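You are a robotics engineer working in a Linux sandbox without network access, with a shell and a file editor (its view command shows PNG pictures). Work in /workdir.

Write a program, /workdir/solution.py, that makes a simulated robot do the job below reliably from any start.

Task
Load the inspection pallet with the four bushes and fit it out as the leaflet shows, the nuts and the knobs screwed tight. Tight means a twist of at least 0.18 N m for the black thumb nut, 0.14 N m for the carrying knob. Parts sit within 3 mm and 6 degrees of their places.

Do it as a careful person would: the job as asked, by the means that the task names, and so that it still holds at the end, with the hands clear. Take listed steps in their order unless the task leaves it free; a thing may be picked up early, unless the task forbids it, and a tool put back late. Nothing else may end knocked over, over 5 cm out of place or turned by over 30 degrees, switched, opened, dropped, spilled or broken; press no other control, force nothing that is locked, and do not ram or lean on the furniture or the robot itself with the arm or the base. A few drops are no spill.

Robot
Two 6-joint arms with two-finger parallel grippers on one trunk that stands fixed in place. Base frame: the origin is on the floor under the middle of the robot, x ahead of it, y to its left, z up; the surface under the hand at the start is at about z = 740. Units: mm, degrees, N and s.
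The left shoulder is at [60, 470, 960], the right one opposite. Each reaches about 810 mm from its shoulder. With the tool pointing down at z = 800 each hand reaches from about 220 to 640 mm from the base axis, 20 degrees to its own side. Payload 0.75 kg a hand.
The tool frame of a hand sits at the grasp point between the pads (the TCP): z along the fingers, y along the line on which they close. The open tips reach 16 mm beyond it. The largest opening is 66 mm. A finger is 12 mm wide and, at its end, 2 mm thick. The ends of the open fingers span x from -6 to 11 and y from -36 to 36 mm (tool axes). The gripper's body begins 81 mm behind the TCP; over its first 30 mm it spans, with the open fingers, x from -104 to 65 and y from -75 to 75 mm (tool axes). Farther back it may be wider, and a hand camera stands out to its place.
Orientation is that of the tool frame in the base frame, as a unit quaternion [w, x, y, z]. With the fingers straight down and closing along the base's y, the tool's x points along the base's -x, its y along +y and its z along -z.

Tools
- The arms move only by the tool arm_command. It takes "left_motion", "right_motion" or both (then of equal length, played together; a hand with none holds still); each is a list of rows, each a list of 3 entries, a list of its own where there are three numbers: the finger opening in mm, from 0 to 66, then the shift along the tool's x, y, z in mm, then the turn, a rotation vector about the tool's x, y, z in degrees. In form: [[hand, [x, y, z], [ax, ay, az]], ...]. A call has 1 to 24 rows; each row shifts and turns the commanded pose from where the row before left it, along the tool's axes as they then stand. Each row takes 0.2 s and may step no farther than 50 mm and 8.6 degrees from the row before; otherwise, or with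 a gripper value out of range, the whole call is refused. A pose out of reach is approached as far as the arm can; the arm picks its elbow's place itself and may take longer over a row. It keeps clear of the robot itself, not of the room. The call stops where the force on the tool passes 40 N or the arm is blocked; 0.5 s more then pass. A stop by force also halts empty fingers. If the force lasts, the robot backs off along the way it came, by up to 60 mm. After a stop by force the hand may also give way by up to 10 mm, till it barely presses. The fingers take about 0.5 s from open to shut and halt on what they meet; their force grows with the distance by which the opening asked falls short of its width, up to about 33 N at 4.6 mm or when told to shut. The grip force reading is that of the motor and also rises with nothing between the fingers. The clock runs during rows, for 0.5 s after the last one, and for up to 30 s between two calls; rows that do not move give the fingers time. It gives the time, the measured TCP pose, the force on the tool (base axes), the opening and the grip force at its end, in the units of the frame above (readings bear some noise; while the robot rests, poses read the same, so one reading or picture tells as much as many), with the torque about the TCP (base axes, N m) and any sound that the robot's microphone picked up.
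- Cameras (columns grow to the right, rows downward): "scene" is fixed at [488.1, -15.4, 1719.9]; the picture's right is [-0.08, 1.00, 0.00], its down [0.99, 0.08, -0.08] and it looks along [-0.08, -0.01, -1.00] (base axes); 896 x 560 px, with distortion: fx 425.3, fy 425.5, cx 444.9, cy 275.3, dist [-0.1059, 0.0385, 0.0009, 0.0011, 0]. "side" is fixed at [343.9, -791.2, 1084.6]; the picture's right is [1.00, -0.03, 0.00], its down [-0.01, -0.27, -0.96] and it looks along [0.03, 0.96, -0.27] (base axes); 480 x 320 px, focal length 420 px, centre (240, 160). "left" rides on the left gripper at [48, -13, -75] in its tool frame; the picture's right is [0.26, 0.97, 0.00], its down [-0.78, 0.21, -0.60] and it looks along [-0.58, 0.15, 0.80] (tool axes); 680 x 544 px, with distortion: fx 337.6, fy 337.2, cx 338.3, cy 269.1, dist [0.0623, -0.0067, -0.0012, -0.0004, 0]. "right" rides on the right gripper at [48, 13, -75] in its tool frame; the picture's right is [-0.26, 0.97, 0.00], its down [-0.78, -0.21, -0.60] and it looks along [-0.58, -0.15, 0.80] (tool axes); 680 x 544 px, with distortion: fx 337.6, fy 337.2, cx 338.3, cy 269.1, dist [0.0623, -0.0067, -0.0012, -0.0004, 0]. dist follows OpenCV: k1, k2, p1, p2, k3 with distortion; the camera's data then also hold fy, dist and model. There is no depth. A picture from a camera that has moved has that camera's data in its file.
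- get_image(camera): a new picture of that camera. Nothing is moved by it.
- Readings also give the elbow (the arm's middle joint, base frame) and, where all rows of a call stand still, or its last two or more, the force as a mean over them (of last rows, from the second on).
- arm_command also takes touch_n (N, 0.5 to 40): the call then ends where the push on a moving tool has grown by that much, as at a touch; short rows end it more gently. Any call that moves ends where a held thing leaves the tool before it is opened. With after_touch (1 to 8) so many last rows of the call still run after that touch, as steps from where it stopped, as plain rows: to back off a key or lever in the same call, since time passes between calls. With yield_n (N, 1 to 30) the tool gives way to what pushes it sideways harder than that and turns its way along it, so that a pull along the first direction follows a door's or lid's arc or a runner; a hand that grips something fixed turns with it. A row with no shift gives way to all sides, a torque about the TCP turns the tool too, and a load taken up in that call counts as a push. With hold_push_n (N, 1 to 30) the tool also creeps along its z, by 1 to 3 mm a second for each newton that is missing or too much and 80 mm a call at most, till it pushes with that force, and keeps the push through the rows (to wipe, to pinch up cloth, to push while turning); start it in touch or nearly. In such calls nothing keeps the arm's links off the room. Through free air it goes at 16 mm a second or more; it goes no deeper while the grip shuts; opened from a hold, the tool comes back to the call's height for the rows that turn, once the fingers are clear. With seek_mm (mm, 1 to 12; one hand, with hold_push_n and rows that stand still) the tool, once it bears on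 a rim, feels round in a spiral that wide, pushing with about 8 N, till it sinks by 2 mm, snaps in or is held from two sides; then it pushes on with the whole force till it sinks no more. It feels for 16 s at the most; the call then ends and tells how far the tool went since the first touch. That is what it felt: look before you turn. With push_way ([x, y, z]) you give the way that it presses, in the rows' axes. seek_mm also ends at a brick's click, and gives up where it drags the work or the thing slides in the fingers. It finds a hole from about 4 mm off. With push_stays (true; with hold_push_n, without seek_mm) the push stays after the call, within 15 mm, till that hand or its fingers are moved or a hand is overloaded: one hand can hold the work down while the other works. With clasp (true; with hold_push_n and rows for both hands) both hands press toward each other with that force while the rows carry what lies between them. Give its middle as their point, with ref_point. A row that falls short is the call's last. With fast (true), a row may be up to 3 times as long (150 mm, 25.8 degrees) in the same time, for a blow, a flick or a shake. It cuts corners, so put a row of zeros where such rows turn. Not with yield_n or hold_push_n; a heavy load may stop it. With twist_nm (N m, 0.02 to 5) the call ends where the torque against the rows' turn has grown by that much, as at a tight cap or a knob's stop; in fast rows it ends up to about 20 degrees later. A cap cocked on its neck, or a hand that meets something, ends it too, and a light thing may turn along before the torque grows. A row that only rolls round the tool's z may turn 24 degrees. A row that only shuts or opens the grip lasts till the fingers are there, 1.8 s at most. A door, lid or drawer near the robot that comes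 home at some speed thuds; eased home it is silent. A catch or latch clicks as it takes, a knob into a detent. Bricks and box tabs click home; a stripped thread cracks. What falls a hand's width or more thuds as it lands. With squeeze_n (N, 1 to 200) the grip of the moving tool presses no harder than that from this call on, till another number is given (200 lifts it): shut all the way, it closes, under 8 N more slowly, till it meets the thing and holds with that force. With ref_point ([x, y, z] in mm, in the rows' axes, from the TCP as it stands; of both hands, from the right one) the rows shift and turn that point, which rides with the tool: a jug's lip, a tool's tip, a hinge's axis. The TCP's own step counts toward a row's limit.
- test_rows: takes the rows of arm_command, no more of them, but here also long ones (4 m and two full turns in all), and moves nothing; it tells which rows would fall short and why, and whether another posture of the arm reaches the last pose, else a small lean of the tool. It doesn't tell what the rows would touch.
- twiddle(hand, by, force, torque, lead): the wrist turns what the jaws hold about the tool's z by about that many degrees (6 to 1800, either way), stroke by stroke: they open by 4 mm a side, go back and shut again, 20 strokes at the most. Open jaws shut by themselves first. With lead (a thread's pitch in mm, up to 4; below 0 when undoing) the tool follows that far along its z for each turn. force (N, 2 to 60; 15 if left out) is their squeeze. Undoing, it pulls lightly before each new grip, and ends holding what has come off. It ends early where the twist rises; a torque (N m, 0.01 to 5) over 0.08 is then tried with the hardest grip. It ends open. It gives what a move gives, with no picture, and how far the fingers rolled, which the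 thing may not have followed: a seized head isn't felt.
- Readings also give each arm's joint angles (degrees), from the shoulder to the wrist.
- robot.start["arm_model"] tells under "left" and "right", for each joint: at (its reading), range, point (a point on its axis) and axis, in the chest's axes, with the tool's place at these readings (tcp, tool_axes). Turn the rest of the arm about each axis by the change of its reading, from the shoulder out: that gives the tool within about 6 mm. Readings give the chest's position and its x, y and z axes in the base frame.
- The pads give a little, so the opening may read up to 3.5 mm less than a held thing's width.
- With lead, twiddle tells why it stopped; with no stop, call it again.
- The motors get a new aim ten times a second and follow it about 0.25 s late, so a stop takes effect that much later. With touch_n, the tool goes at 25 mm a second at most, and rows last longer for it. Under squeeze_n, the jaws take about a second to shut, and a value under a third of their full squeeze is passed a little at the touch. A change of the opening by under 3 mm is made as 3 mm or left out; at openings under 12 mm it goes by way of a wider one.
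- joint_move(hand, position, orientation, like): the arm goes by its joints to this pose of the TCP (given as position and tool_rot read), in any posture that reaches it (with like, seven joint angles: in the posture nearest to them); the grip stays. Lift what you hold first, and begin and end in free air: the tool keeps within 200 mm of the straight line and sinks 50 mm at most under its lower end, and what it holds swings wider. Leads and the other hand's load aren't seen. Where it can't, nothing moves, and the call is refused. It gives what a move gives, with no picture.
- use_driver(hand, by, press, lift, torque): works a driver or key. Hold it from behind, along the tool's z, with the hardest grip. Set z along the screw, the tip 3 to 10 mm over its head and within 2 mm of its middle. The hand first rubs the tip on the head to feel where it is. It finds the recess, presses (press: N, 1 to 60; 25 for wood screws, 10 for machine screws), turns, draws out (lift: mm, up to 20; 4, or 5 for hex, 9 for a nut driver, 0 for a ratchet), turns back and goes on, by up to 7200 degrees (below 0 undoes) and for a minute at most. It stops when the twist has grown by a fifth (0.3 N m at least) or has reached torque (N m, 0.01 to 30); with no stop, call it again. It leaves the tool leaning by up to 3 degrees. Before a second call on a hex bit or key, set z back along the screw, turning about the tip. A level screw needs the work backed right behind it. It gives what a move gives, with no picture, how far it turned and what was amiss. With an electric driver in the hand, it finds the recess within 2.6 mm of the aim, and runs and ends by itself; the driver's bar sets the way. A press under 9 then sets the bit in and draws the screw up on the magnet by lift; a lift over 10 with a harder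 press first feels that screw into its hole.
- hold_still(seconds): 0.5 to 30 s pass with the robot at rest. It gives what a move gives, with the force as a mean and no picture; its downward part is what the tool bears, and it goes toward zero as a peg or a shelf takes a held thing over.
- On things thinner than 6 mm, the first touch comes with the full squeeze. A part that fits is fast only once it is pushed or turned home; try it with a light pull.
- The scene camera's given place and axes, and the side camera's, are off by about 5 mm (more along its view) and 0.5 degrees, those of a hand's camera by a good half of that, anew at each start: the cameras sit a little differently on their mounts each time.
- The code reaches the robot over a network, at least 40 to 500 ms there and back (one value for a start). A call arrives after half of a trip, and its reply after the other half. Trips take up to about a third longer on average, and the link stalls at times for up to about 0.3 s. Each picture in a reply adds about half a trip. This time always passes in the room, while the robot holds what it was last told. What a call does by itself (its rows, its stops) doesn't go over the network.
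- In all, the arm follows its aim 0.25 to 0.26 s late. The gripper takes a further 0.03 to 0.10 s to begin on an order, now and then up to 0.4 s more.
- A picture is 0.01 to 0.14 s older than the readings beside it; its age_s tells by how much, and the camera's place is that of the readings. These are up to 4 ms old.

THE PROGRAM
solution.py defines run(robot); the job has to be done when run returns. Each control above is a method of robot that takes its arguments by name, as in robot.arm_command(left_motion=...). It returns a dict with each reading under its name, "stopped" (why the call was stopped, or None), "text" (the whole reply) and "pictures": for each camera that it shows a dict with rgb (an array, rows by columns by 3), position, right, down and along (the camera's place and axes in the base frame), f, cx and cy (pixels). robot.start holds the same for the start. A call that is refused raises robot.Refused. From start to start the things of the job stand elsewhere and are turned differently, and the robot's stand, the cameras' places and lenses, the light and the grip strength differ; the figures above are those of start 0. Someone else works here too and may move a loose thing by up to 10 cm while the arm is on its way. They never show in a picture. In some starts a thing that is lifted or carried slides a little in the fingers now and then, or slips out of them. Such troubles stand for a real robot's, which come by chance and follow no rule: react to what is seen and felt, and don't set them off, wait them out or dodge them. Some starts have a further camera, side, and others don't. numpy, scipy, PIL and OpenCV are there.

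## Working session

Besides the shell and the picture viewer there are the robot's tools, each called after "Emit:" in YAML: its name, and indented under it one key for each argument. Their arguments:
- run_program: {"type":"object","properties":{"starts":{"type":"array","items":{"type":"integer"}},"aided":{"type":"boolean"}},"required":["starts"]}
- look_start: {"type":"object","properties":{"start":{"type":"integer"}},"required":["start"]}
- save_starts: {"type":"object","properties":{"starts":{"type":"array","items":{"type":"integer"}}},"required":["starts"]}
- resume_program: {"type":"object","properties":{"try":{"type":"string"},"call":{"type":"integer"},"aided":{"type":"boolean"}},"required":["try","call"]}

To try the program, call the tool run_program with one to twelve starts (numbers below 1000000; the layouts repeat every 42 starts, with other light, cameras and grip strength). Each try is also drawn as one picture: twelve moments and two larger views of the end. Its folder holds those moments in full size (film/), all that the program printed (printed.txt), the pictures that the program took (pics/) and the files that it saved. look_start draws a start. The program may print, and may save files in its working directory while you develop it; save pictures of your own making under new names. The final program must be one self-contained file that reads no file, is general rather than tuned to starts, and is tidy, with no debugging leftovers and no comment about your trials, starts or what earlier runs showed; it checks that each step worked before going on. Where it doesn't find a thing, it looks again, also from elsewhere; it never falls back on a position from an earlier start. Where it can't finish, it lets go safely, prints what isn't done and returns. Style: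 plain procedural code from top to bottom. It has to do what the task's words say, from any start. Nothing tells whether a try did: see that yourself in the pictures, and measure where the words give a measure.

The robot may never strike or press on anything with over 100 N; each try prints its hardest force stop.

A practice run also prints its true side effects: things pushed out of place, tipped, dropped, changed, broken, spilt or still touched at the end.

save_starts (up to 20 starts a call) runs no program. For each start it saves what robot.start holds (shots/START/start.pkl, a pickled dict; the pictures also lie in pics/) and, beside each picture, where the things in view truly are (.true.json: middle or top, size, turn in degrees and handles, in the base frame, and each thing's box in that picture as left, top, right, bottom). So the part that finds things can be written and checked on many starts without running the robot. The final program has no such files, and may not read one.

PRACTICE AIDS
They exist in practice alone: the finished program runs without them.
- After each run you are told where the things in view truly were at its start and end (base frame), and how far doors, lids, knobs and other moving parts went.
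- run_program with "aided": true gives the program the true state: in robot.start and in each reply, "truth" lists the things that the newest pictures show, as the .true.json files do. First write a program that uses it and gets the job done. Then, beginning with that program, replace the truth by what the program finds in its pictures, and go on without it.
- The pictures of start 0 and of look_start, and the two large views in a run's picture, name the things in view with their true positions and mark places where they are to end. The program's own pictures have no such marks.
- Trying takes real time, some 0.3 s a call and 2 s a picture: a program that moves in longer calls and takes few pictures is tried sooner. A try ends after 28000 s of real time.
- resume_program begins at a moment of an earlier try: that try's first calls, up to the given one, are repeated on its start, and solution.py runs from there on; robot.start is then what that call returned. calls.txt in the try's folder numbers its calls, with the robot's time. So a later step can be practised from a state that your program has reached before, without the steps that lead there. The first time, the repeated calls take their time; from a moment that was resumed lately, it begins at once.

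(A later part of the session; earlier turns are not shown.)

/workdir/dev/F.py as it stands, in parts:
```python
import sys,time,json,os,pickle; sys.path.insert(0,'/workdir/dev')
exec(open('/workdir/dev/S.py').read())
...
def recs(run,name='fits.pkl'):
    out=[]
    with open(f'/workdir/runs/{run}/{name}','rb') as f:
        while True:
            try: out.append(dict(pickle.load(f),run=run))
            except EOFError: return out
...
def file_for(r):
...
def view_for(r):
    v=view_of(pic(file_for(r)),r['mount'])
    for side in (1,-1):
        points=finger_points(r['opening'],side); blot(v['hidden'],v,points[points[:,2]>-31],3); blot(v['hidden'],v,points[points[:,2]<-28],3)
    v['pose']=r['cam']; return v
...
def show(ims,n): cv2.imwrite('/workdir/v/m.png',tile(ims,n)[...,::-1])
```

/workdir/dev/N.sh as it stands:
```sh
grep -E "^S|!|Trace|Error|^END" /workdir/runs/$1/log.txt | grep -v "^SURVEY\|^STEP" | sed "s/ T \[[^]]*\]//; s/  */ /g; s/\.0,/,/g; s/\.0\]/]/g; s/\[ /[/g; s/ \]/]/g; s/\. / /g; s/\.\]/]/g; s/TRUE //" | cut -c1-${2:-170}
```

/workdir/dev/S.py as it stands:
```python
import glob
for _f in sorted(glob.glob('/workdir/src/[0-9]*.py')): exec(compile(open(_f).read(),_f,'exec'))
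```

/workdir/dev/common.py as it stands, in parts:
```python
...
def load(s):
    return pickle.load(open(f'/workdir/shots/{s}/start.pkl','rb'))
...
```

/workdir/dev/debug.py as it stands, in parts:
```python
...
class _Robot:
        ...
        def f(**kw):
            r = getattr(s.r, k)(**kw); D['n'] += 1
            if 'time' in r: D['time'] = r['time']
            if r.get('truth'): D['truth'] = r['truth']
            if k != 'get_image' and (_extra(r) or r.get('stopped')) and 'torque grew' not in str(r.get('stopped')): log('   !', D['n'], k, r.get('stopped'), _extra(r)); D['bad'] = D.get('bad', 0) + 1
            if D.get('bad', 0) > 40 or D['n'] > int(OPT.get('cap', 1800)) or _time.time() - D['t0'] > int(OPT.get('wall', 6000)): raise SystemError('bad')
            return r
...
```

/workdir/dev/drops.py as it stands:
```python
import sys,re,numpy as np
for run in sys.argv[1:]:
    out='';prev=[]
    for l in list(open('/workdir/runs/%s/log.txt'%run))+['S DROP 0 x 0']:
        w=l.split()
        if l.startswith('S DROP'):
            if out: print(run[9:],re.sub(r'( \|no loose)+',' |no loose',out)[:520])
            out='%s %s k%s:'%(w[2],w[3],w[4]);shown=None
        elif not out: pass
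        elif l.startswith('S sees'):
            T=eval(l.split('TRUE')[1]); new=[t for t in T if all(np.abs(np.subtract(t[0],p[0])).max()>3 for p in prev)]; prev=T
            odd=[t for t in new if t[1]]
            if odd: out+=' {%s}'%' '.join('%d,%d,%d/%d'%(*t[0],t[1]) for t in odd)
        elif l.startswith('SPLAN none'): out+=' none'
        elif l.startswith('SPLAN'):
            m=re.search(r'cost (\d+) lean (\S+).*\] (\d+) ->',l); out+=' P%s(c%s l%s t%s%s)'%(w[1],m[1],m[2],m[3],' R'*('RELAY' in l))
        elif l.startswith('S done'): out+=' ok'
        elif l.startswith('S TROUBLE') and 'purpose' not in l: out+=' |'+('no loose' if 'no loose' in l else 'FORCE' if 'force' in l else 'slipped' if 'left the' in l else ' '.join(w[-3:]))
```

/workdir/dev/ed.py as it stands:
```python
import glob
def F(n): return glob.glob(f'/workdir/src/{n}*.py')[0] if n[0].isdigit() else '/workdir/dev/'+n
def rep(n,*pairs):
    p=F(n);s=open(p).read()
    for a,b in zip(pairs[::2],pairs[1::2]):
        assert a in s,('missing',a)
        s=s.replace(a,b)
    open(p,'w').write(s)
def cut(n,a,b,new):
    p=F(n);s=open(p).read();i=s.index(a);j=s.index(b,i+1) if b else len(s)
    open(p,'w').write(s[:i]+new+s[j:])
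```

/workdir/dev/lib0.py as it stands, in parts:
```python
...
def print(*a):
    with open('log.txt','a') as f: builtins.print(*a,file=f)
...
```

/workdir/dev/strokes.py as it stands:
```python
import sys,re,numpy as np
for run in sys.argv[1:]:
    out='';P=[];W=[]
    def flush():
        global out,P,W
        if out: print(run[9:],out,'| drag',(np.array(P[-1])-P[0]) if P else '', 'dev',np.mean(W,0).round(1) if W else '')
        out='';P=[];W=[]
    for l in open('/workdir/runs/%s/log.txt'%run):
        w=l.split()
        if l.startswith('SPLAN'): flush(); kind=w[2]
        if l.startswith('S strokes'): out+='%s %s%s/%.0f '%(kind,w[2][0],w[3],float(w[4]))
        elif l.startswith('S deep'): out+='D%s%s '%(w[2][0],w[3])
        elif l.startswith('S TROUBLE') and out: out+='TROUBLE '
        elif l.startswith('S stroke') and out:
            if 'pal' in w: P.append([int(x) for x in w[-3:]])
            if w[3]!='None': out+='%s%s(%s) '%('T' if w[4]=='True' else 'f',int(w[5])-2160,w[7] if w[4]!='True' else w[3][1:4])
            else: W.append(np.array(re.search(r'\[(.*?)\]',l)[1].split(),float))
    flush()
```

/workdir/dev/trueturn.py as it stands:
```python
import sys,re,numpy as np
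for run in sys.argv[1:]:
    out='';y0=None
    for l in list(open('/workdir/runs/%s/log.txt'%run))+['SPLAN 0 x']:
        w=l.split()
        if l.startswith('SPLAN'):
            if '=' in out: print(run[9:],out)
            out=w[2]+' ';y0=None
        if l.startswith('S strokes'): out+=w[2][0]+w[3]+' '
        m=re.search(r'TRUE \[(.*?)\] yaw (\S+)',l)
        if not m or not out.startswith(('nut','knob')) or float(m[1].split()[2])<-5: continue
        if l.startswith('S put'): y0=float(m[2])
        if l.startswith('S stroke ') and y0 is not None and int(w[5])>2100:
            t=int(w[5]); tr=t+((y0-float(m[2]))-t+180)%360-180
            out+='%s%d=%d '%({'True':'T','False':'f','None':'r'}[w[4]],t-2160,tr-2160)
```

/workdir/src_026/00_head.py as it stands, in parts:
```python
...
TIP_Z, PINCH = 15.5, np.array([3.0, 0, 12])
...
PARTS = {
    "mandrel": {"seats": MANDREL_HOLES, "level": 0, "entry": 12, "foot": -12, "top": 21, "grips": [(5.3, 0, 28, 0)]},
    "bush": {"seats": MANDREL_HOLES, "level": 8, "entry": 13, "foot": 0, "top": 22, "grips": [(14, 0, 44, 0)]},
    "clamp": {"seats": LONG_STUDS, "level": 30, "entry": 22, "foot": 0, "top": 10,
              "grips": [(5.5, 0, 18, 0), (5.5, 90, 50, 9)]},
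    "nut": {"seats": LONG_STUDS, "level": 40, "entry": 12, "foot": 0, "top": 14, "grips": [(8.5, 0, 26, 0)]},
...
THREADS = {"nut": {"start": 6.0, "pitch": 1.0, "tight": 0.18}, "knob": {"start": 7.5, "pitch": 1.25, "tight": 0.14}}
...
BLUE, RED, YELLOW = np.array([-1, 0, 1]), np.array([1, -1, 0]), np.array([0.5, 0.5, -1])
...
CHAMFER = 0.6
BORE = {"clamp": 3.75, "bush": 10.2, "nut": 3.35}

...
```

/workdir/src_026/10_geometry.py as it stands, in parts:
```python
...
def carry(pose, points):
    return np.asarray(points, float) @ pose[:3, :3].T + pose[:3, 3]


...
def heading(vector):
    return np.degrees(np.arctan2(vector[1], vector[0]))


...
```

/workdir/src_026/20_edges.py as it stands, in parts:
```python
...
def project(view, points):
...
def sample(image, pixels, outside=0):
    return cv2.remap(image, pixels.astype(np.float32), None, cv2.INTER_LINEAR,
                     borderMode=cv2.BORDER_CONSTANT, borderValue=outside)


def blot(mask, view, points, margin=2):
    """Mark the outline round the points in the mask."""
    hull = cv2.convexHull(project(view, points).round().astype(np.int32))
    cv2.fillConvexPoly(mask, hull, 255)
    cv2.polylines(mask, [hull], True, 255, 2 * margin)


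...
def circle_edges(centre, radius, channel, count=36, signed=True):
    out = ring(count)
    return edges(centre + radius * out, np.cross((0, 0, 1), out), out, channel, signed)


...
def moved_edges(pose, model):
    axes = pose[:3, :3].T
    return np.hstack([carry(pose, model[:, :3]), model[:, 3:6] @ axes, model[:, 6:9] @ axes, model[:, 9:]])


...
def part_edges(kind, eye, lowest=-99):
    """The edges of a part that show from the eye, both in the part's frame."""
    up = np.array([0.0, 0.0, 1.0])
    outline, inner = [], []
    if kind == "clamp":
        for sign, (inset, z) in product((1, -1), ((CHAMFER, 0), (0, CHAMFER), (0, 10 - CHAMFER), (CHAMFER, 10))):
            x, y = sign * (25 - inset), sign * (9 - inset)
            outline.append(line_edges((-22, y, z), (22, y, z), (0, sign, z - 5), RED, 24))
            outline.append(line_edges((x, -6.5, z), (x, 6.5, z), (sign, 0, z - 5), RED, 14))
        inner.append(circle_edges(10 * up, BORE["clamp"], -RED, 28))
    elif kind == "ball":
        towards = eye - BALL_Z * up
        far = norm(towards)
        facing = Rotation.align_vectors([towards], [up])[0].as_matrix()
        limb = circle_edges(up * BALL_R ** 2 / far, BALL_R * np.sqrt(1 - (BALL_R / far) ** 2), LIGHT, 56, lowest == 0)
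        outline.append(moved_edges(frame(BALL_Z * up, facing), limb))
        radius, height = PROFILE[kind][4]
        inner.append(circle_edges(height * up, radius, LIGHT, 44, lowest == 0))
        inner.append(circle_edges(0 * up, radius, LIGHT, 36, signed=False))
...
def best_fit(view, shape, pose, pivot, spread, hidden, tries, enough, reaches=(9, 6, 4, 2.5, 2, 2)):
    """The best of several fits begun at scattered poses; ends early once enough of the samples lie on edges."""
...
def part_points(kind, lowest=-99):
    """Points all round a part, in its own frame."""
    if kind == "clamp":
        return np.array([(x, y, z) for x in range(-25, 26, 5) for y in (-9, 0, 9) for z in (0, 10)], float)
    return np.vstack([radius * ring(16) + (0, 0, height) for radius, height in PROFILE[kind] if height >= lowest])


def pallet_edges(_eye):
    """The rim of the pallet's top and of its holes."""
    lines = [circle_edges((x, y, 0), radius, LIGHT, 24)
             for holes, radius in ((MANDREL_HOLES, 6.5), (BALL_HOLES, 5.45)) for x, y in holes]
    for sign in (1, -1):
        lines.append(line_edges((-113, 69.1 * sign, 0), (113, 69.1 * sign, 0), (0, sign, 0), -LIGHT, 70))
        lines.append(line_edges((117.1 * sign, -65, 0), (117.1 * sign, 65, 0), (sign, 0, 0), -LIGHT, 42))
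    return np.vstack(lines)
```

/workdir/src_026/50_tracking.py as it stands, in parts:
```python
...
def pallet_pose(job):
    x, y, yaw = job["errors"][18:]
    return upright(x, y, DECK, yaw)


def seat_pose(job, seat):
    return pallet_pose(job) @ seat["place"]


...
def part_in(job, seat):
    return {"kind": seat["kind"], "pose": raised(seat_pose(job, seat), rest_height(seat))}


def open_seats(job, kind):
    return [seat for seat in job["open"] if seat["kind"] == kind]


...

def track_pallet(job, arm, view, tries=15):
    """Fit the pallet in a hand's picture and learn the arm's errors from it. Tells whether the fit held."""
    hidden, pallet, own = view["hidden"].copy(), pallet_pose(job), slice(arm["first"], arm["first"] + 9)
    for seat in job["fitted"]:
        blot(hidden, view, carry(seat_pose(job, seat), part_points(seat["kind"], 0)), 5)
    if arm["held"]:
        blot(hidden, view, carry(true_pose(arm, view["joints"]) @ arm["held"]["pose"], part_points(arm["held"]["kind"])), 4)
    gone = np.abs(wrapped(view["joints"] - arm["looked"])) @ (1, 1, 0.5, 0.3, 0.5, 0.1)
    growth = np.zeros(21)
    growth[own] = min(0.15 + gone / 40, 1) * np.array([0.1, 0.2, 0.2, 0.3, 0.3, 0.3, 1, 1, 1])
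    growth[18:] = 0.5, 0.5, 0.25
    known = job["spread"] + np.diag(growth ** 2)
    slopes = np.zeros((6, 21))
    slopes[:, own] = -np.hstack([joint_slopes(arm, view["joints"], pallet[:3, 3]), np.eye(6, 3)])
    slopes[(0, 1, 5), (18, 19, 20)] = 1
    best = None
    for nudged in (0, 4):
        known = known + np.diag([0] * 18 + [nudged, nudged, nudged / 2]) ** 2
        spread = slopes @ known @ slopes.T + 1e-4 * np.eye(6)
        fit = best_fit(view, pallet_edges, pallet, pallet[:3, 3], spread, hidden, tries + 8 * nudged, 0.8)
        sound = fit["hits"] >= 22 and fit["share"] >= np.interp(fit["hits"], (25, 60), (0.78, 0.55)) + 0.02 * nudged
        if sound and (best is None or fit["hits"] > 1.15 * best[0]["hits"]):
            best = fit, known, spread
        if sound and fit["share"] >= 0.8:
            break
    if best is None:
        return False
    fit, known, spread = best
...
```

```bash
cd /workdir; bash dev/N.sh 026_start37 130 | head -9; python3 dev/strokes.py 026_start{4,22,37,6,27,39,38} | cut -c1-260; python3 dev/drops.py 026_start{5,23,3,7} | cut -c1-250
```

```text
S mode None
SPLAN 19 mandrel 28 right cost 58 lean 44 take -77 put 4 [472 -295 760] 0 -> [-42 36 0] 0 5.3s
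S put 46 mandrel [0 0 0] above 11.3 [-2.7 -0.2 11] yaw -84 tilt 2 pal 594 -117 -97
S put 58 mandrel [0 0 0] above 11.2 [-2.6 -1.2 11] yaw -84 tilt 2 pal 594 -117 -97
S put 74 mandrel [0.71 0.71 0] above 11.5 [-3.7 -0.3 11] yaw -84 tilt 2 pal 594 -117 -97
S put 88 mandrel [-0.71 0.71 0] above 11.5 [-1.5 -2 11] yaw -85 tilt 2 pal 594 -117 -97
S put 108 mandrel [-0.71 -0.71 0] above 0.6 [0.3 0.2 0] yaw -84 tilt 3 pal 594 -117 -97
S done 112 mandrel 22 [1.08 -0.39 -0.46] [0.3 0.2 0] yaw -84 tilt 0 pal 594 -117 -97
SPLAN 112 mandrel 28 right cost 19 lean 24 take -35 put -2 [533 -341 760] 0 -> [42 36 0] 0 1.3s
4 nut r12/155 f57(0.20) T59(.1) Dr8 T74(.34) T76(.34)  | drag [-8 -5 -4] dev [-0.7 -0.3 12. ]
4 nut r24/85 T-2(.1) Dr36 f17(0.30) T21(.34) f40(0.27) f58(0.28) T62(.18)  | drag [-6  1  3] dev [-0.1 -0.3 13.3]
4 knob r0/295 T38(.08) T41(.27) T44(.27)  | drag [-3 -1 -1] dev [ 0.3 -0.1 35. ]
4 knob r32/80  | drag [-10  -2   6] dev [ 1.2  0.7 38.8]
22 nut r12/160 f19(0.03) f72(0.05) T74(.1) Dr8 f93(0.29) T106(.34) T110(.34)  | drag [-8 -5 -4] dev [-0.4 -0.4 13.4]
22 nut r28/100 f26(0.12) f79(0.13) T80(.1) Dr36 T86(.34) f104(0.50) T122(.34)  | drag [-4  0  2] dev [-0.3 -0.2 13.4]
22 knob r0/295 T42(.08) T45(.27) T49(.27)  | drag [0 0 0] dev [ 1.  -0.7 36.3]
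22 knob l24/100  | drag [-1  1  1] dev [-0.4 -0.  38.6]
37 nut r20/115 TROUBLE nut r20/120 TROUBLE nut r20/115 TROUBLE nut r24/120 TROUBLE  | drag [ 3 -2  1] dev [ 1.9  1.  15.7]
37 nut r32/70 TROUBLE nut r32/75 TROUBLE nut r32/70 TROUBLE nut r32/80 f42(-0.01) f96(0.05) f150(0.08) T157(.1) Dr32 f177(0.11) f195(0.41) f215(0.06) f234(0.12) f252(0.42) T263(.18)  | drag [-19   0   8] dev [ 1.5  1.2 15.2]
37 knob r8/180 T9(.08) T30(.27) f83(0.15) f135(0.23) T137(.14)  | drag [-2 -1 -1] dev [ 1.  -1.1 37.2]
37 knob l44/50  | drag [-1  1  1] dev [ 0.9 -0.1 45.9]
6 nut r16/160 f21(0.10) T69(.1) Dr12 T72(.34) T73(.34)  | drag [-1 -1 -1] dev [-1.9  0.6 12.8]
6 nut r28/95 f18(0.13) T20(.1) Dr36 f39(0.33) f59(0.32) f77(0.42) f96(0.43) T105(.34) f124(0.29) T126(.34)  | drag [-2  1  1] dev [-2.   0.2 13.2]
6 knob r0/295 T40(.08) T43(.27) T45(.27)  | drag [0 0 0] dev [-1.2 -0.3 35.6]
6 knob l32/90  | drag [-2  2  1] dev [-0.1 -0.2 39.7]
27 nut l24/130 f39(0.14) f92(0.11) T101(.1) Dl24 f120(0.03) f139(0.35) f157(0.28) f175(0.40) f193(0.33) T195(.18)  | drag [-3  5  2] dev [ 0.3  1.8 13. ]
27 nut l32/75 f24(-0.09) T32(.1) Dr36 f52(0.07) f71(0.21) f90(0.19) f108(0.41) f127(0.12) T128(.18)  | drag [-6  0 -2] dev [ 0.5  0.5 13.4]
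27 knob l0/295 T41(.08) T49(.27) T55(.27)  | drag [0 0 0] dev [ 0.   0.2 35.6]
27 knob r24/115  | drag [1 0 1] dev [ 0.4 -0.5 38. ]
39 nut r28/90 f30(0.09) T34(.1) Dr28 T47(.34) T63(.34)  | drag [-2 -5 -1] dev [-0.9  1.7 14.1]
39 nut l24/115 T17(.1) Dl36 f37(0.21) f56(0.26) T68(.34) f88(0.23) f107(0.43) T109(.18)  | drag [0 0 0] dev [ 1.3  1.5 13.1]
39 knob r20/130  | drag [-3 -3 -2] dev [-0.   0.4 37.3]
38 nut r0/295 T47(.1) Dr0 f65(0.28) f83(0.33) T87(.34) T90(.34)  | drag [1 1 0] dev [-1.5 -1.  12.3]
38 nut r16/150 f41(0.09) T43(.1) Dr16 f62(0.14) TROUBLE nut r16/160 T72(.1) Dr20 f92(0.08) TROUBLE nut r16/140 T96(.1) Dr16 f116(0.05) TROUBLE nut r16/140 T117(.1) Dr20 f137(0.03) TROUBLE  | drag [-2  0  1] dev [-2.2 -0.  11.4]
38 knob r0/295 T34(.08) T37(.27) T41(.27)  | drag [0 0 0] dev [-1.3 -1.1 35.6]
38 knob l12/170 TROUBLE knob l12/170 T-5(.08) f47(0.27) T59(.27) T68(.27)  | drag [-1  3  2] dev [-0.3  0.2 37.3]
5 32 mandrel k1: {391,-278,774/114} P48(c1 l0 t0) P50(c90 l-110 t115 R) |the fingers closed {405,-275,774/90} P80(c1 l0 t0) P82(c65 l-85 t90 R) |the fingers closed P112(c1 l0 t0) |TROUBLE 114 skipped P117(c1 l0 t0) P120(c89 l-110 t114 R) |the fingers
5 236 mandrel k3: {328,-102,754/50} P251(c4 l4 t0) P253(c15 l20 t49) ok |no loose P297(c1 l0 t0)
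5 310 mandrel k2: P315(c1 l0 t0) ok P342(c11 l20 t0)
5 355 bush k1: P361(c10 l20 t0) |not go in {251,-653,952/31} |not go in |not go in {247,-648,950/36} |not go in {250,-642,949/36} |not go in {250,-639,943/37} |TROUBLE 1226 skipped
5 1229 bush k0: {248,-504,11/180} P1232(c12 l16 t0) ok P1260(c27 l32 t0)
5 1290 bush k3: P1296(c22 l32 t0) ok P1357(c1 l0 t0) |on the bush P1416(c1 l0 t0) |on the bush P1473(c1 l0 t0) |on the bush P1529(c1 l0 t0) |on the bush |TROUBLE 1582 skipped P1583(c7 l4 t0) |on the bush P1641(c7 l4 t0) |on the bush P1699(c7 l4 t0) |
23 32 mandrel k2: {443,-269,754/104} P37(c13 l0 t0) P40(c76 l-95 t105 R) |where it was P50(c13 l0 t0) P53(c76 l-95 t105 R) ok P79(c16 l15 t50) ok P110(c11 l8 t0)
23 125 mandrel k1: {335,-383,754/114} P130(c12 l0 t0) P133(c186 l-120 t115 R) |FORCE P144(c12 l0 t0) P147(c185 l-120 t115 R) |FORCE P158(c12 l0 t0) |TROUBLE 161 skipped P164(c1 l0 t0)
23 176 mandrel k0: {364,-399,754/114} P181(c9 l0 t0) P184(c76 l80 t115 R) ok P222(c15 l20 t50) ok P253(c1 l0 t0)
23 267 mandrel k3: {324,-385,754/114} P272(c1 l0 t0) ok P302(c8 l8 t0)
23 317 bush k2: P323(c3 l8 t0) |not go in {259,-648,956/9} |not go in {261,-644,954/13} ok P849(c10 l12 t0)
23 864 bush k1: P870(c10 l12 t0) ok P904(c22 l28 t0)
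23 917 bush k0: P923(c21 l24 t0) ok P955(c22 l28 t0)
23 974 bush k3: P990(c19 l16 t0) ok P1020(c12 l0 t0)
23 1032 clamp k2: {274,-128,765/90} P1038(c13 l0 t0) |where it was P1058(c14 l0 t0) |where it was P1078(c13 l0 t0) |where it was P1098(c18 l12 t0) |where it was P1117(c13 l0 t0) |where it was |TROUBLE 1137 skipped P1140(c48 l40 t0) |on the clamp P117
23 1186 clamp k1: P1192(c54 l0 t0 R) ok P1215(c14 l0 t0) ok P1251(c9 l0 t0) P1254(c202 l-180 t178 R) |where it was P1269(c13 l4 t0)
23 1285 nut k0: P1291(c9 l0 t0) P1294(c86 l-100 t102 R) |where it was P1304(c13 l4 t0) ok P1332(c22 l0 t0) |on the nut P1384(c22 l0 t0) |on the nut P1437(c22 l0 t0) |on the nut P1493(c21 l0 t0) |on the nut P1549(c21 l0 t0) |on the nut P1601(c21 l0 t0
23 1678 knob k2: {342,-114,752/77} P1684(c1 l0 t0) P1687(c34 l-45 t78) ok P1722(c3 l0 t0) ok P1773(c10 l8 t0) |where it was {405,-714,752/77} |no loose |TROUBLE 1858 skipped P1861(c13 l20 t0)
23 1877 ball k0: {525,-312,777/26} P1882(c0 l0 t0) P1885(c6 l10 t25) ok P1921(c14 l20 t0)
23 1935 ball k3: {491,-51,768/90} P1951(c0 l0 t0) ok |no loose
3 32 mandrel k3: P38(c0 l0 t0) ok P65(c11 l8 t0)
3 80 mandrel k2: {410,-281,754/50} P86(c7 l4 t0) P89(c11 l15 t50) ok P121(c10 l8 t0)
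3 136 mandrel k1: {468,-361,14/114} P151(c1 l0 t0) ok |no loose |TROUBLE 260 skipped P263(c10 l12 t0)
3 276 bush k3: {310,-102,751/180} P282(c5 l8 t0) |not go in {243,-646,956/167} |not go in {247,-648,956/164} |not go in |not go in {254,-654,958/153} |not go in |TROUBLE 1211 skipped
3 1215 bush k2: P1220(c25 l28 t0) ok P1259(c44 l8 t0 R)
3 1275 bush k1: P1281(c44 l4 t0 R) ok P1304(c6 l0 t0) ok P1339(c67 l44 t0)
3 1354 bush k0: P1360(c57 l40 t0) ok P1389(c13 l0 t0)
3 1405 clamp k3: P1411(c19 l8 t0) ok P1446(c14 l0 t0)
3 1465 clamp k2: P1471(c24 l0 t0) ok P1511(c11 l0 t0)
3 1529 nut k1: {426,-241,747/180} P1534(c23 l0 t0) P1537(c213 l-180 t178 R) |FORCE P1550(c23 l0 t0) P1553(c213 l-180 t178 R) |FORCE P1568(c23 l0 t0) |TROUBLE 1571 skipped P1574(c24 l20 t0)
3 1591 nut k0: P1597(c24 l20 t0) ok P1629(c1 l0 t0)
3 1643 knob k3: {483,-393,772/77} P1648(c1 l0 t0) P1650(c41 l-40 t77) ok P1678(c1 l0 t0) ok P1707(c7 l8 t0)
3 1720 knob k2: P1726(c6 l8 t0) ok P1757(c15 l20 t0)
3 1772 ball k1: {628,-458,747/90} P1788(c0 l0 t0) P1791(c6 l-5 t21) |where it was P1810(c0 l0 t0) P1813(c6 l0 t18) |where it was P1832(c0 l0 t0) |TROUBLE 1835 skipped P1838(c1 l0 t0)
3 1849 ball k0: {453,-404,767/90} P1864(c0 l0 t0) P1867(c7 l-5 t23) |the fingers closed P1899(c0 l0 t0) P1902(c6 l-5 t20) |the fingers closed P1937(c0 l0 t0) |TROUBLE 1940 skipped P1943(c0 l0 t0)
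3 1954 ball k3: P1959(c23 l12 t0) ok
7 32 mandrel k0: P37(c16 l16 t0) ok P66(c2 l0 t0)
7 79 mandrel k3: P84(c1 l0 t0) |slipped {456,-195,775/114} P99(c1 l0 t0) P102(c83 l100 t115 R) ok P126(c14 l20 t51) ok P158(c2 l0 t0)
7 173 mandrel k2: {308,-222,754/50} P178(c14 l0 t0) P181(c130 l20 t49) ok P211(c1 l0 t0)
7 224 mandrel k1: {342,-344,774/114} P229(c4 l0 t0) P231(c84 l65 t115) |not go in {259,-651,959/65} |not go in |not go in |not go in |TROUBLE 844 skipped
7 847 mandrel k0: P850(c1 l0 t0) |not go in {261,-652,957/29} |slipped {347,-502,762/90} P1064(c3 l0 t0) P1069(c39 l-45 t84) |where it was P1090(c3 l0 t0) |TROUBLE 1095 skipped P1099(c16 l20 t0)
7 1112 bush k3: {539,1099,22/90} P1128(c3 l0 t0) P1133(c39 l-45 t85) |where it was P1154(c3 l0 t0) P1159(c40 l-45 t85) |where it was P1180(c3 l0 t0) |TROUBLE 1185 skipped P1189(c23 l32 t0)
7 1201 bush k2: P1207(c11 l16 t0) |not go in {259,-661,961/26} |not go in {270,-663,966/2} |not go in {266,-654,961/24}
```

```bash
cd /workdir; cat > /tmp/e4.py <<'E'
import sys; sys.path.insert(0,'/workdir/dev')
from ed import *
rep('00','BORE = {"clamp": 3.75,','BORE = {"clamp": 4.0,')
rep('20','''        inner.append(circle_edges(10 * up, BORE["clamp"], -RED, 28))
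''','''        hole = circle_edges(10 * up, BORE["clamp"], -RED, 72)
        inner.append(hole[hole[:, 6:9] @ eye > -0.15 * norm(eye[:2])])
''','def pallet_edges(_eye):','def pallet_edges():')
rep('50','''def track_pallet(job, arm, view, tries=15):
    """Fit the pallet in a hand's picture and learn the arm's errors from it. Tells whether the fit held."""
    hidden, pallet, own = view["hidden"].copy(), pallet_pose(job), slice(arm["first"], arm["first"] + 9)
    for seat in job["fitted"]:
        blot(hidden, view, carry(seat_pose(job, seat), part_points(seat["kind"], 0)), 5)
''','''def landmarks(job, view):
    """The edges of the pallet, and of the mandrels and bushes on it, that no fitted part hides."""
    pallet, covered, marks = pallet_pose(job), np.zeros_like(view["hidden"]), []
    eye = carry(inv(pallet), view["pose"][:3, 3])

    def showing(model):
        return model[sample(covered, project(view, carry(pallet, model[None, :, :3])))[0] == 0]

    for seat in sorted(job["fitted"], key=lambda each: (-list(PARTS).index(each["kind"]), norm(each["place"][:3, 3] - eye))):
        if seat["kind"] in ("mandrel", "bush"):
            model = part_edges(seat["kind"], carry(inv(seat["place"]), eye), 0)
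            marks.append(showing(moved_edges(seat["place"], model[model[:, 2] > 1][::4])))
        blot(covered, view, carry(part_in(job, seat)["pose"], part_points(seat["kind"], 0)), 5)
    return np.vstack(marks + [showing(pallet_edges())])


def track_pallet(job, arm, view, tries=15):
    """Fit the pallet in a hand's picture and learn the arm's errors from it. Tells whether the fit held."""
    hidden, pallet, own = view["hidden"].copy(), pallet_pose(job), slice(arm["first"], arm["first"] + 9)
    marks = landmarks(job, view)
''','best_fit(view, pallet_edges, pallet,','best_fit(view, lambda _eye: marks, pallet,')
E
python3 /tmp/e4.py; cat > /tmp/t19.py <<'E'
exec(open('/workdir/dev/F.py').read())
V=[]
for run in sys.argv[2:]:
    R=recs(run); J=sorted(glob.glob(f'/workdir/runs/{run}/job_*.pkl')); N=[int(j[-8:-4]) for j in J]; seen=set(); k=0
    for i,r in enumerate(R):
        if r['who']!='track_pallet' or r['n'] in seen or r['n']<=N[0]: continue
        seen.add(r['n']); k+=1
        if not (k%(4 if r['n']<450 else 9)==0 or run=='026_start38' and r['n'] in (330,)) or not file_for(r): continue
        job=pickle.load(open(J[np.searchsorted(N,r['n'])-1],'rb')); v=view_for(r); v['rgb']=v['rgb'].astype(np.float16)
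        hid=v['hidden'].copy(); H=[q for q in R[max(i-3,0):i] if q['n']==r['n'] and q['who']=='track_held']
        if H: blot(hid,v,carry(r['cam']@inv(r['mount'])@H[0]['pose'],part_points(r['kind'])),4)
        elif r['kind'] in THREADS: job['fitted']+= [min(open_seats(job,r['kind']),key=lambda s:norm((r['prior']@s['place']-r['cam']@inv(r['mount']))[:2,3]))]
        job['errors'][18:]=*r['prior'][:2,3],heading(r['prior'][:,0])
        V.append((r,v,hid,{k:job[k] for k in('errors','fitted')}))
pickle.dump(V,open(sys.argv[1],'wb')); print(len(V))
E
python3 /tmp/t19.py /tmp/palA.pkl 026_start{38,4,22} & python3 /tmp/t19.py /tmp/palB.pkl 026_start{37,6,27}; wait
cat > /tmp/t20.py <<'E'
exec(open('/workdir/dev/F.py').read())
V=pickle.load(open(sys.argv[1],'rb')); rng=np.random.default_rng(1); O={}
for r,v,hid,job in V:
    v['rgb']=v['rgb'].astype(np.float32); P=r['prior']; sp=np.diag([3,3,1.5,.4,.4,.8])**2
    tip=carry(r['cam']@inv(r['mount']),PINCH); h0=hid.copy()
    for s in job['fitted']: blot(h0,v,carry(seat_pose(job,s),part_points(s['kind'],0)),5)
    t=time.time(); m=landmarks(job,v); t=time.time()-t; e=pallet_edges()
    a=best_fit(v,lambda _:e,P,tip,sp,h0,15,.8); b=best_fit(v,lambda _:m,P,tip,sp,hid,15,.8)
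    d=b['change'][:3]-a['change'][:3]; sd=lambda f:np.sqrt(np.linalg.eigvalsh(f['spread'][:3,:3]).max())
    O.setdefault(r['kind'],[]).append((a['hits'],a['share'],b['hits'],b['share'],norm(d[:2]),d[2],sd(a),sd(b),t))
    if norm(d)>1.6 or b['share']<.72: print(r['run'],r['n'],r['kind'],a['hits'],'%.2f'%a['share'],b['hits'],'%.2f'%b['share'],a['change'][:3],b['change'][:3],'sd %.1f %.1f'%(sd(a),sd(b)))
for k in O: print(k,len(O[k]),np.mean(O[k],0))
E
python3 /tmp/t20.py /tmp/palA.pkl & python3 /tmp/t20.py /tmp/palB.pkl; wait;  python3 dev/trueturn.py 026_start{4,22,37,6,27,39,38} | cut -c1-200
```

```text
4 nut r12 r-47=-49 r5=2 f57=49 T59=48 T74=54 T76=56 
22 nut r28 r-51=-53 r-27=-29 f26=24 f79=38 T80=38 T86=44 f104=61 T122=63 
37 nut r32 r32 r32 r32 r-39=-137 r-12=-110 f42=-59 f96=-16 f150=17 T157=18 f177=36 f195=52 f215=53 f234=413 f252=424 T263=424 
6 nut r28 r-35=-24 f18=28 T20=27 f39=43 f59=48 f77=56 f96=59 T105=61 f124=63 T126=64 
6 knob r0 r-58=-64 r38=0 T40=0 T43=0 T45=0 
27 nut l24 r-42=-43 r-15=-17 f39=22 f92=36 T101=36 f120=38 f139=51 f157=57 f175=59 f193=62 T195=62 
27 knob l0 r-57=-59 r40=-3 T41=-3 T49=-3 T55=-3 
39 nut l24 r-35=-22 T17=30 f37=44 f56=48 T68=50 f88=52 f107=54 T109=54 
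39 knob r20 r-50=-47 r-24=-21 
38 nut r16 r-50=-56 r-13=-19 f41=29 T43=30 f62=37 r16 T72=44 f92=51 r16 T96=44 f116=55 r16 T117=54 f137=66 
38 knob r0 r32=0 T34=0 T37=-1 T41=0 Traceback (most recent call last):
  File "/tmp/t19.py", line 12, in <module>
    elif r['kind'] in THREADS: job['fitted']+= [min(open_seats(job,r['kind']),key=lambda s:norm((r['prior']@s['place']-r['cam']@inv(r['mount']))[:2,3]))]
                                                ~~~^^^^^^^^^^^^^^^^^^^^^^^^^^^^^^^^^^^^^^^^^^^^^^^^^^^^^^^^^^^^^^^^^^^^^^^^^^^^^^^^^^^^^^^^^^^^^^^^^^^^^
ValueError: min() iterable argument is empty
Traceback (most recent call last):
  File "/tmp/t19.py", line 12, in <module>
    elif r['kind'] in THREADS: job['fitted']+= [min(open_seats(job,r['kind']),key=lambda s:norm((r['prior']@s['place']-r['cam']@inv(r['mount']))[:2,3]))]
                                                ~~~^^^^^^^^^^^^^^^^^^^^^^^^^^^^^^^^^^^^^^^^^^^^^^^^^^^^^^^^^^^^^^^^^^^^^^^^^^^^^^^^^^^^^^^^^^^^^^^^^^^^^
ValueError: min() iterable argument is empty
Traceback (most recent call last):
  File "/tmp/t20.py", line 2, in <module>
    V=pickle.load(open(sys.argv[1],'rb')); rng=np.random.default_rng(1); O={}
                  ~~~~^^^^^^^^^^^^^^^^^^
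FileNotFoundError: [Errno 2] No such file or directory: '/tmp/palB.pkl'
Traceback (most recent call last):
  File "/tmp/t20.py", line 2, in <module>
    V=pickle.load(open(sys.argv[1],'rb')); rng=np.random.default_rng(1); O={}
                  ~~~~^^^^^^^^^^^^^^^^^^
FileNotFoundError: [Errno 2] No such file or directory: '/tmp/palA.pkl'
```

```bash
cd /workdir; sed -i '/elif r\[.kind.\] in THREADS/d' /tmp/t19.py; (python3 /tmp/t19.py /tmp/palA.pkl 026_start{38,4,22}; python3 /tmp/t20.py /tmp/palA.pkl > /tmp/a.txt) & (python3 /tmp/t19.py /tmp/palB.pkl 026_start{37,6,27};python3 /tmp/t20.py /tmp/palB.pkl > /tmp/b.txt); wait; wc -l /tmp/a.txt /tmp/b.txt; tail -n 22 /tmp/a.txt /tmp/b.txt | cut -c1-150
```

```text
73
74
  23 /tmp/a.txt
  24 /tmp/b.txt
  47 total
==> /tmp/a.txt <==
026_start38 332 clamp 19 0.68 63 0.68 [ 0.02  0.   -0.72] [-0.5   9.16 -1.28] sd 3.0 0.2
026_start38 464 nut 62 0.90 87 0.72 [-0.52  0.09  0.18] [-0.78 -0.48 -0.37] sd 0.7 0.1
026_start38 999 knob 67 0.93 81 0.91 [ 0.35  0.57 -0.2 ] [-1.31  0.43 -1.54] sd 1.1 0.2
026_start4 86 mandrel 44 0.66 65 0.68 [ 0.09 -0.44 -0.31] [ 0.23 -0.14 -0.01] sd 0.9 0.3
026_start4 179 bush 85 0.77 114 0.67 [ 0.2  -0.24  0.29] [ 0.53 -0.23  0.35] sd 0.8 0.2
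026_start4 240 bush 65 0.65 78 0.69 [-2.06  1.3   0.56] [ 1.73 -1.57 -0.62] sd 1.9 1.5
026_start4 304 bush 42 0.55 42 0.55 [-1.14  0.96 -0.19] [-1.14  0.96 -0.19] sd 2.1 2.1
026_start4 333 bush 61 0.94 74 0.86 [-0.18 -0.11  0.12] [ 1.16  0.27 -0.9 ] sd 1.3 0.3
026_start4 545 nut 48 1.00 87 0.86 [-1.73  0.42  0.03] [-3.04 -0.9   0.18] sd 3.0 0.2
026_start4 781 nut 29 0.97 45 0.71 [-0.29  0.58 -0.08] [-0.96 -0.23 -0.1 ] sd 0.7 0.2
026_start4 1081 knob 68 0.97 70 0.84 [ 0.33  0.3  -0.03] [-1.75  0.71 -1.56] sd 1.0 0.2
026_start22 74 mandrel 46 0.66 70 0.71 [-0.32 -0.09 -0.04] [-0.09 -0.12  0.07] sd 1.9 0.3
026_start22 197 bush 67 0.77 89 0.64 [-0.19 -0.06  0.1 ] [ 0.36 -0.24  0.13] sd 1.0 0.2
026_start22 236 bush 69 0.62 87 0.53 [-2.55 -5.04 -0.15] [ 0.29  0.2  -0.2 ] sd 1.2 0.1
026_start22 302 clamp 46 0.92 71 0.65 [ 0.03 -0.34  0.18] [ 0.74 -0.73 -0.41] sd 1.0 0.3
026_start22 607 nut 70 0.92 94 0.83 [ 0.34  0.38 -0.96] [ 3.36  1.03 -2.76] sd 1.6 0.2
026_start22 773 nut 35 1.00 49 0.71 [-0.43  0.97 -0.19] [-1.13 -0.72 -0.12] sd 1.0 0.2
mandrel 12 [104.08   0.76 117.5    0.76   0.15  -0.03   0.56   0.27   0.  ]
bush 12 [70.83  0.81 88.58  0.75  1.25 -0.29  1.12  0.51  0.01]
clamp 7 [53.71  0.91 86.    0.76  1.89 -0.22  1.3   0.22  0.01]
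nut 26 [61.65  0.97 82.88  0.79  0.78 -0.23  1.09  0.21  0.01]
knob 16 [67.25  0.94 74.44  0.86  0.6  -0.29  0.85  0.32  0.01]

==> /tmp/b.txt <==
026_start37 266 bush 72 0.78 102 0.71 [ 0.2  -0.02  0.29] [ 0.34 -0.35  0.01] sd 0.7 0.3
026_start37 294 bush 98 0.69 185 0.71 [-1.93 -1.36 -1.24] [ 1.99 -1.15 -1.03] sd 1.8 0.8
026_start37 357 bush 69 0.74 159 0.78 [ 0.36  0.08 -0.03] [ 2.55  0.51 -1.27] sd 2.6 0.7
026_start37 398 bush 64 0.80 70 0.56 [ 0.13 -0.7   0.08] [ 0.21 -0.44 -0.14] sd 1.3 0.3
026_start37 433 clamp 69 0.86 97 0.61 [ 0.31 -0.15  0.21] [ 0.11 -0.44 -0.54] sd 0.5 0.1
026_start37 1338 nut 67 0.92 89 0.81 [0.17 0.04 0.01] [ 1.62 -0.17 -0.69] sd 1.6 0.2
026_start37 1618 knob 26 0.93 54 0.76 [-0.43  6.12  0.06] [3.04 6.14 1.15] sd 3.0 0.2
026_start6 116 mandrel 103 0.75 112 0.71 [-0.53  0.15  0.08] [-0.55 -0.23  0.25] sd 0.5 0.3
026_start6 203 bush 84 0.76 114 0.67 [ 0.45  0.11 -0.27] [ 0.38 -0.32 -0.57] sd 0.8 0.2
026_start6 958 nut 59 0.94 71 0.75 [ 0.71 -0.34 -0.23] [ 3.06  0.25 -1.4 ] sd 1.7 0.2
026_start6 1028 knob 71 1.00 73 0.84 [0.72 0.31 0.35] [-1.    0.47 -0.74] sd 1.0 0.2
026_start6 1175 knob 28 1.00 39 0.80 [ 0.    0.11 -0.  ] [1.77 0.16 1.7 ] sd 3.0 0.3
026_start27 113 mandrel 100 0.79 117 0.76 [ 1.62  1.35 -0.99] [0.15 0.01 0.24] sd 0.7 0.3
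026_start27 217 bush 64 0.75 86 0.66 [ 0.29  0.29 -0.14] [ 0.21  0.22 -0.06] sd 0.6 0.2
026_start27 282 bush 44 0.73 66 0.59 [ 0.3  -0.23  0.06] [-0.08 -0.28  0.06] sd 1.0 0.2
026_start27 316 clamp 36 0.78 104 0.68 [-0.07 -0.55 -0.02] [ 0.09  0.39 -0.  ] sd 1.5 0.2
026_start27 949 nut 43 1.00 66 0.86 [ 0.07  0.57 -0.06] [ 1.63 -0.1  -0.85] sd 2.2 0.3
mandrel 14 [105.64   0.77 118.36   0.76   0.34   0.05   0.5    0.27   0.  ]
bush 12 [ 97.67   0.81 137.5    0.72   0.7   -0.23   0.93   0.31   0.01]
clamp 6 [61.83  0.88 93.67  0.74  0.48 -0.11  1.03  0.31  0.01]
nut 28 [60.46  0.97 84.54  0.83  0.88 -0.36  1.25  0.21  0.01]
knob 14 [69.21  0.97 84.14  0.85  0.69  0.09  1.18  0.29  0.01]
```

```bash
cd /workdir; cat > /tmp/t21.py <<'E'
exec(open('/workdir/dev/F.py').read())
V=pickle.load(open('/tmp/palA.pkl','rb')); ims=[]
for r,v,hid,job in V:
    if (r['run'][9:],r['n']) not in (('38',330),('4',1081),('22',236),('22',302),('22',607),('4',545)): continue
    v['rgb']=v['rgb'].astype(np.float32); P=r['prior']; sp=np.diag([3,3,1.5,.4,.4,.8])**2
    tip=carry(r['cam']@inv(r['mount']),PINCH); m=landmarks(job,v); b=best_fit(v,lambda _:m,P,tip,sp,hid,15,.8)
    im=(255*(v['rgb']/255)**.7).astype(np.uint8)
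    for p,h in zip(b['marks'][2],b['marks'][1]): cv2.circle(im,tuple(p.round().astype(int).tolist()),2,(0,255,0) if h else (255,0,255),-1)
    cv2.putText(im,'%s %d %s'%(r['run'][9:],r['n'],b['change'][:3]),(3,380),0,.6,(255,255,0),1); ims.append(im[:390])
show(ims,3)
E
python3 /tmp/t21.py; grep -h "^S done.*bush" runs/026_start{4,22,37,6,27,39,38}/log.txt | cut -c1-70 | head -12
```

```text
S done 179 bush 22 [ 0.8   0.31 -0.26] TRUE [-0.3  1.   0. ] yaw -144 
S done 222 bush 22 [ 0.15 -0.09 -0.18] TRUE [0.1 0.1 0. ] yaw -25 tilt
S done 251 bush 22 [-0.03 -0.64 -1.02] TRUE [ 0.2 -1.   0. ] yaw 148 t
S done 285 bush 22 [-0.64 -0.35 -0.32] TRUE [ 1.3 -0.8  0. ] yaw 133 t
S done 317 bush 22 [ 1.67 -1.12 -1.14] TRUE [ 0.5 -0.   0. ] yaw 131 t
S done 349 bush 22 [ 0.55 -0.01 -0.79] TRUE [0.9 0.  0. ] yaw 132 tilt
S done 166 bush 22 [ 0.26 -0.08 -0.34] TRUE [-0.   0.2  0. ] yaw -7 ti
S done 197 bush 22 [ 0.64 -0.03 -0.19] TRUE [-0.   0.8  0. ] yaw 136 t
S done 236 bush 22 [-0.23  0.48 -0.3 ] TRUE [-0.7 -0.5  0. ] yaw -104 
S done 267 bush 22 [ 2.51 -0.27 -1.62] TRUE [0.7 0.5 0. ] yaw -69 tilt
S done 232 bush 22 [ 0.11  0.39 -0.02] TRUE [-0.3 -0.2  0. ] yaw -23 t
S done 266 bush 22 [-0.69 -0.38 -0.15] TRUE [ 0.  -0.6  0. ] yaw 67 ti
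```

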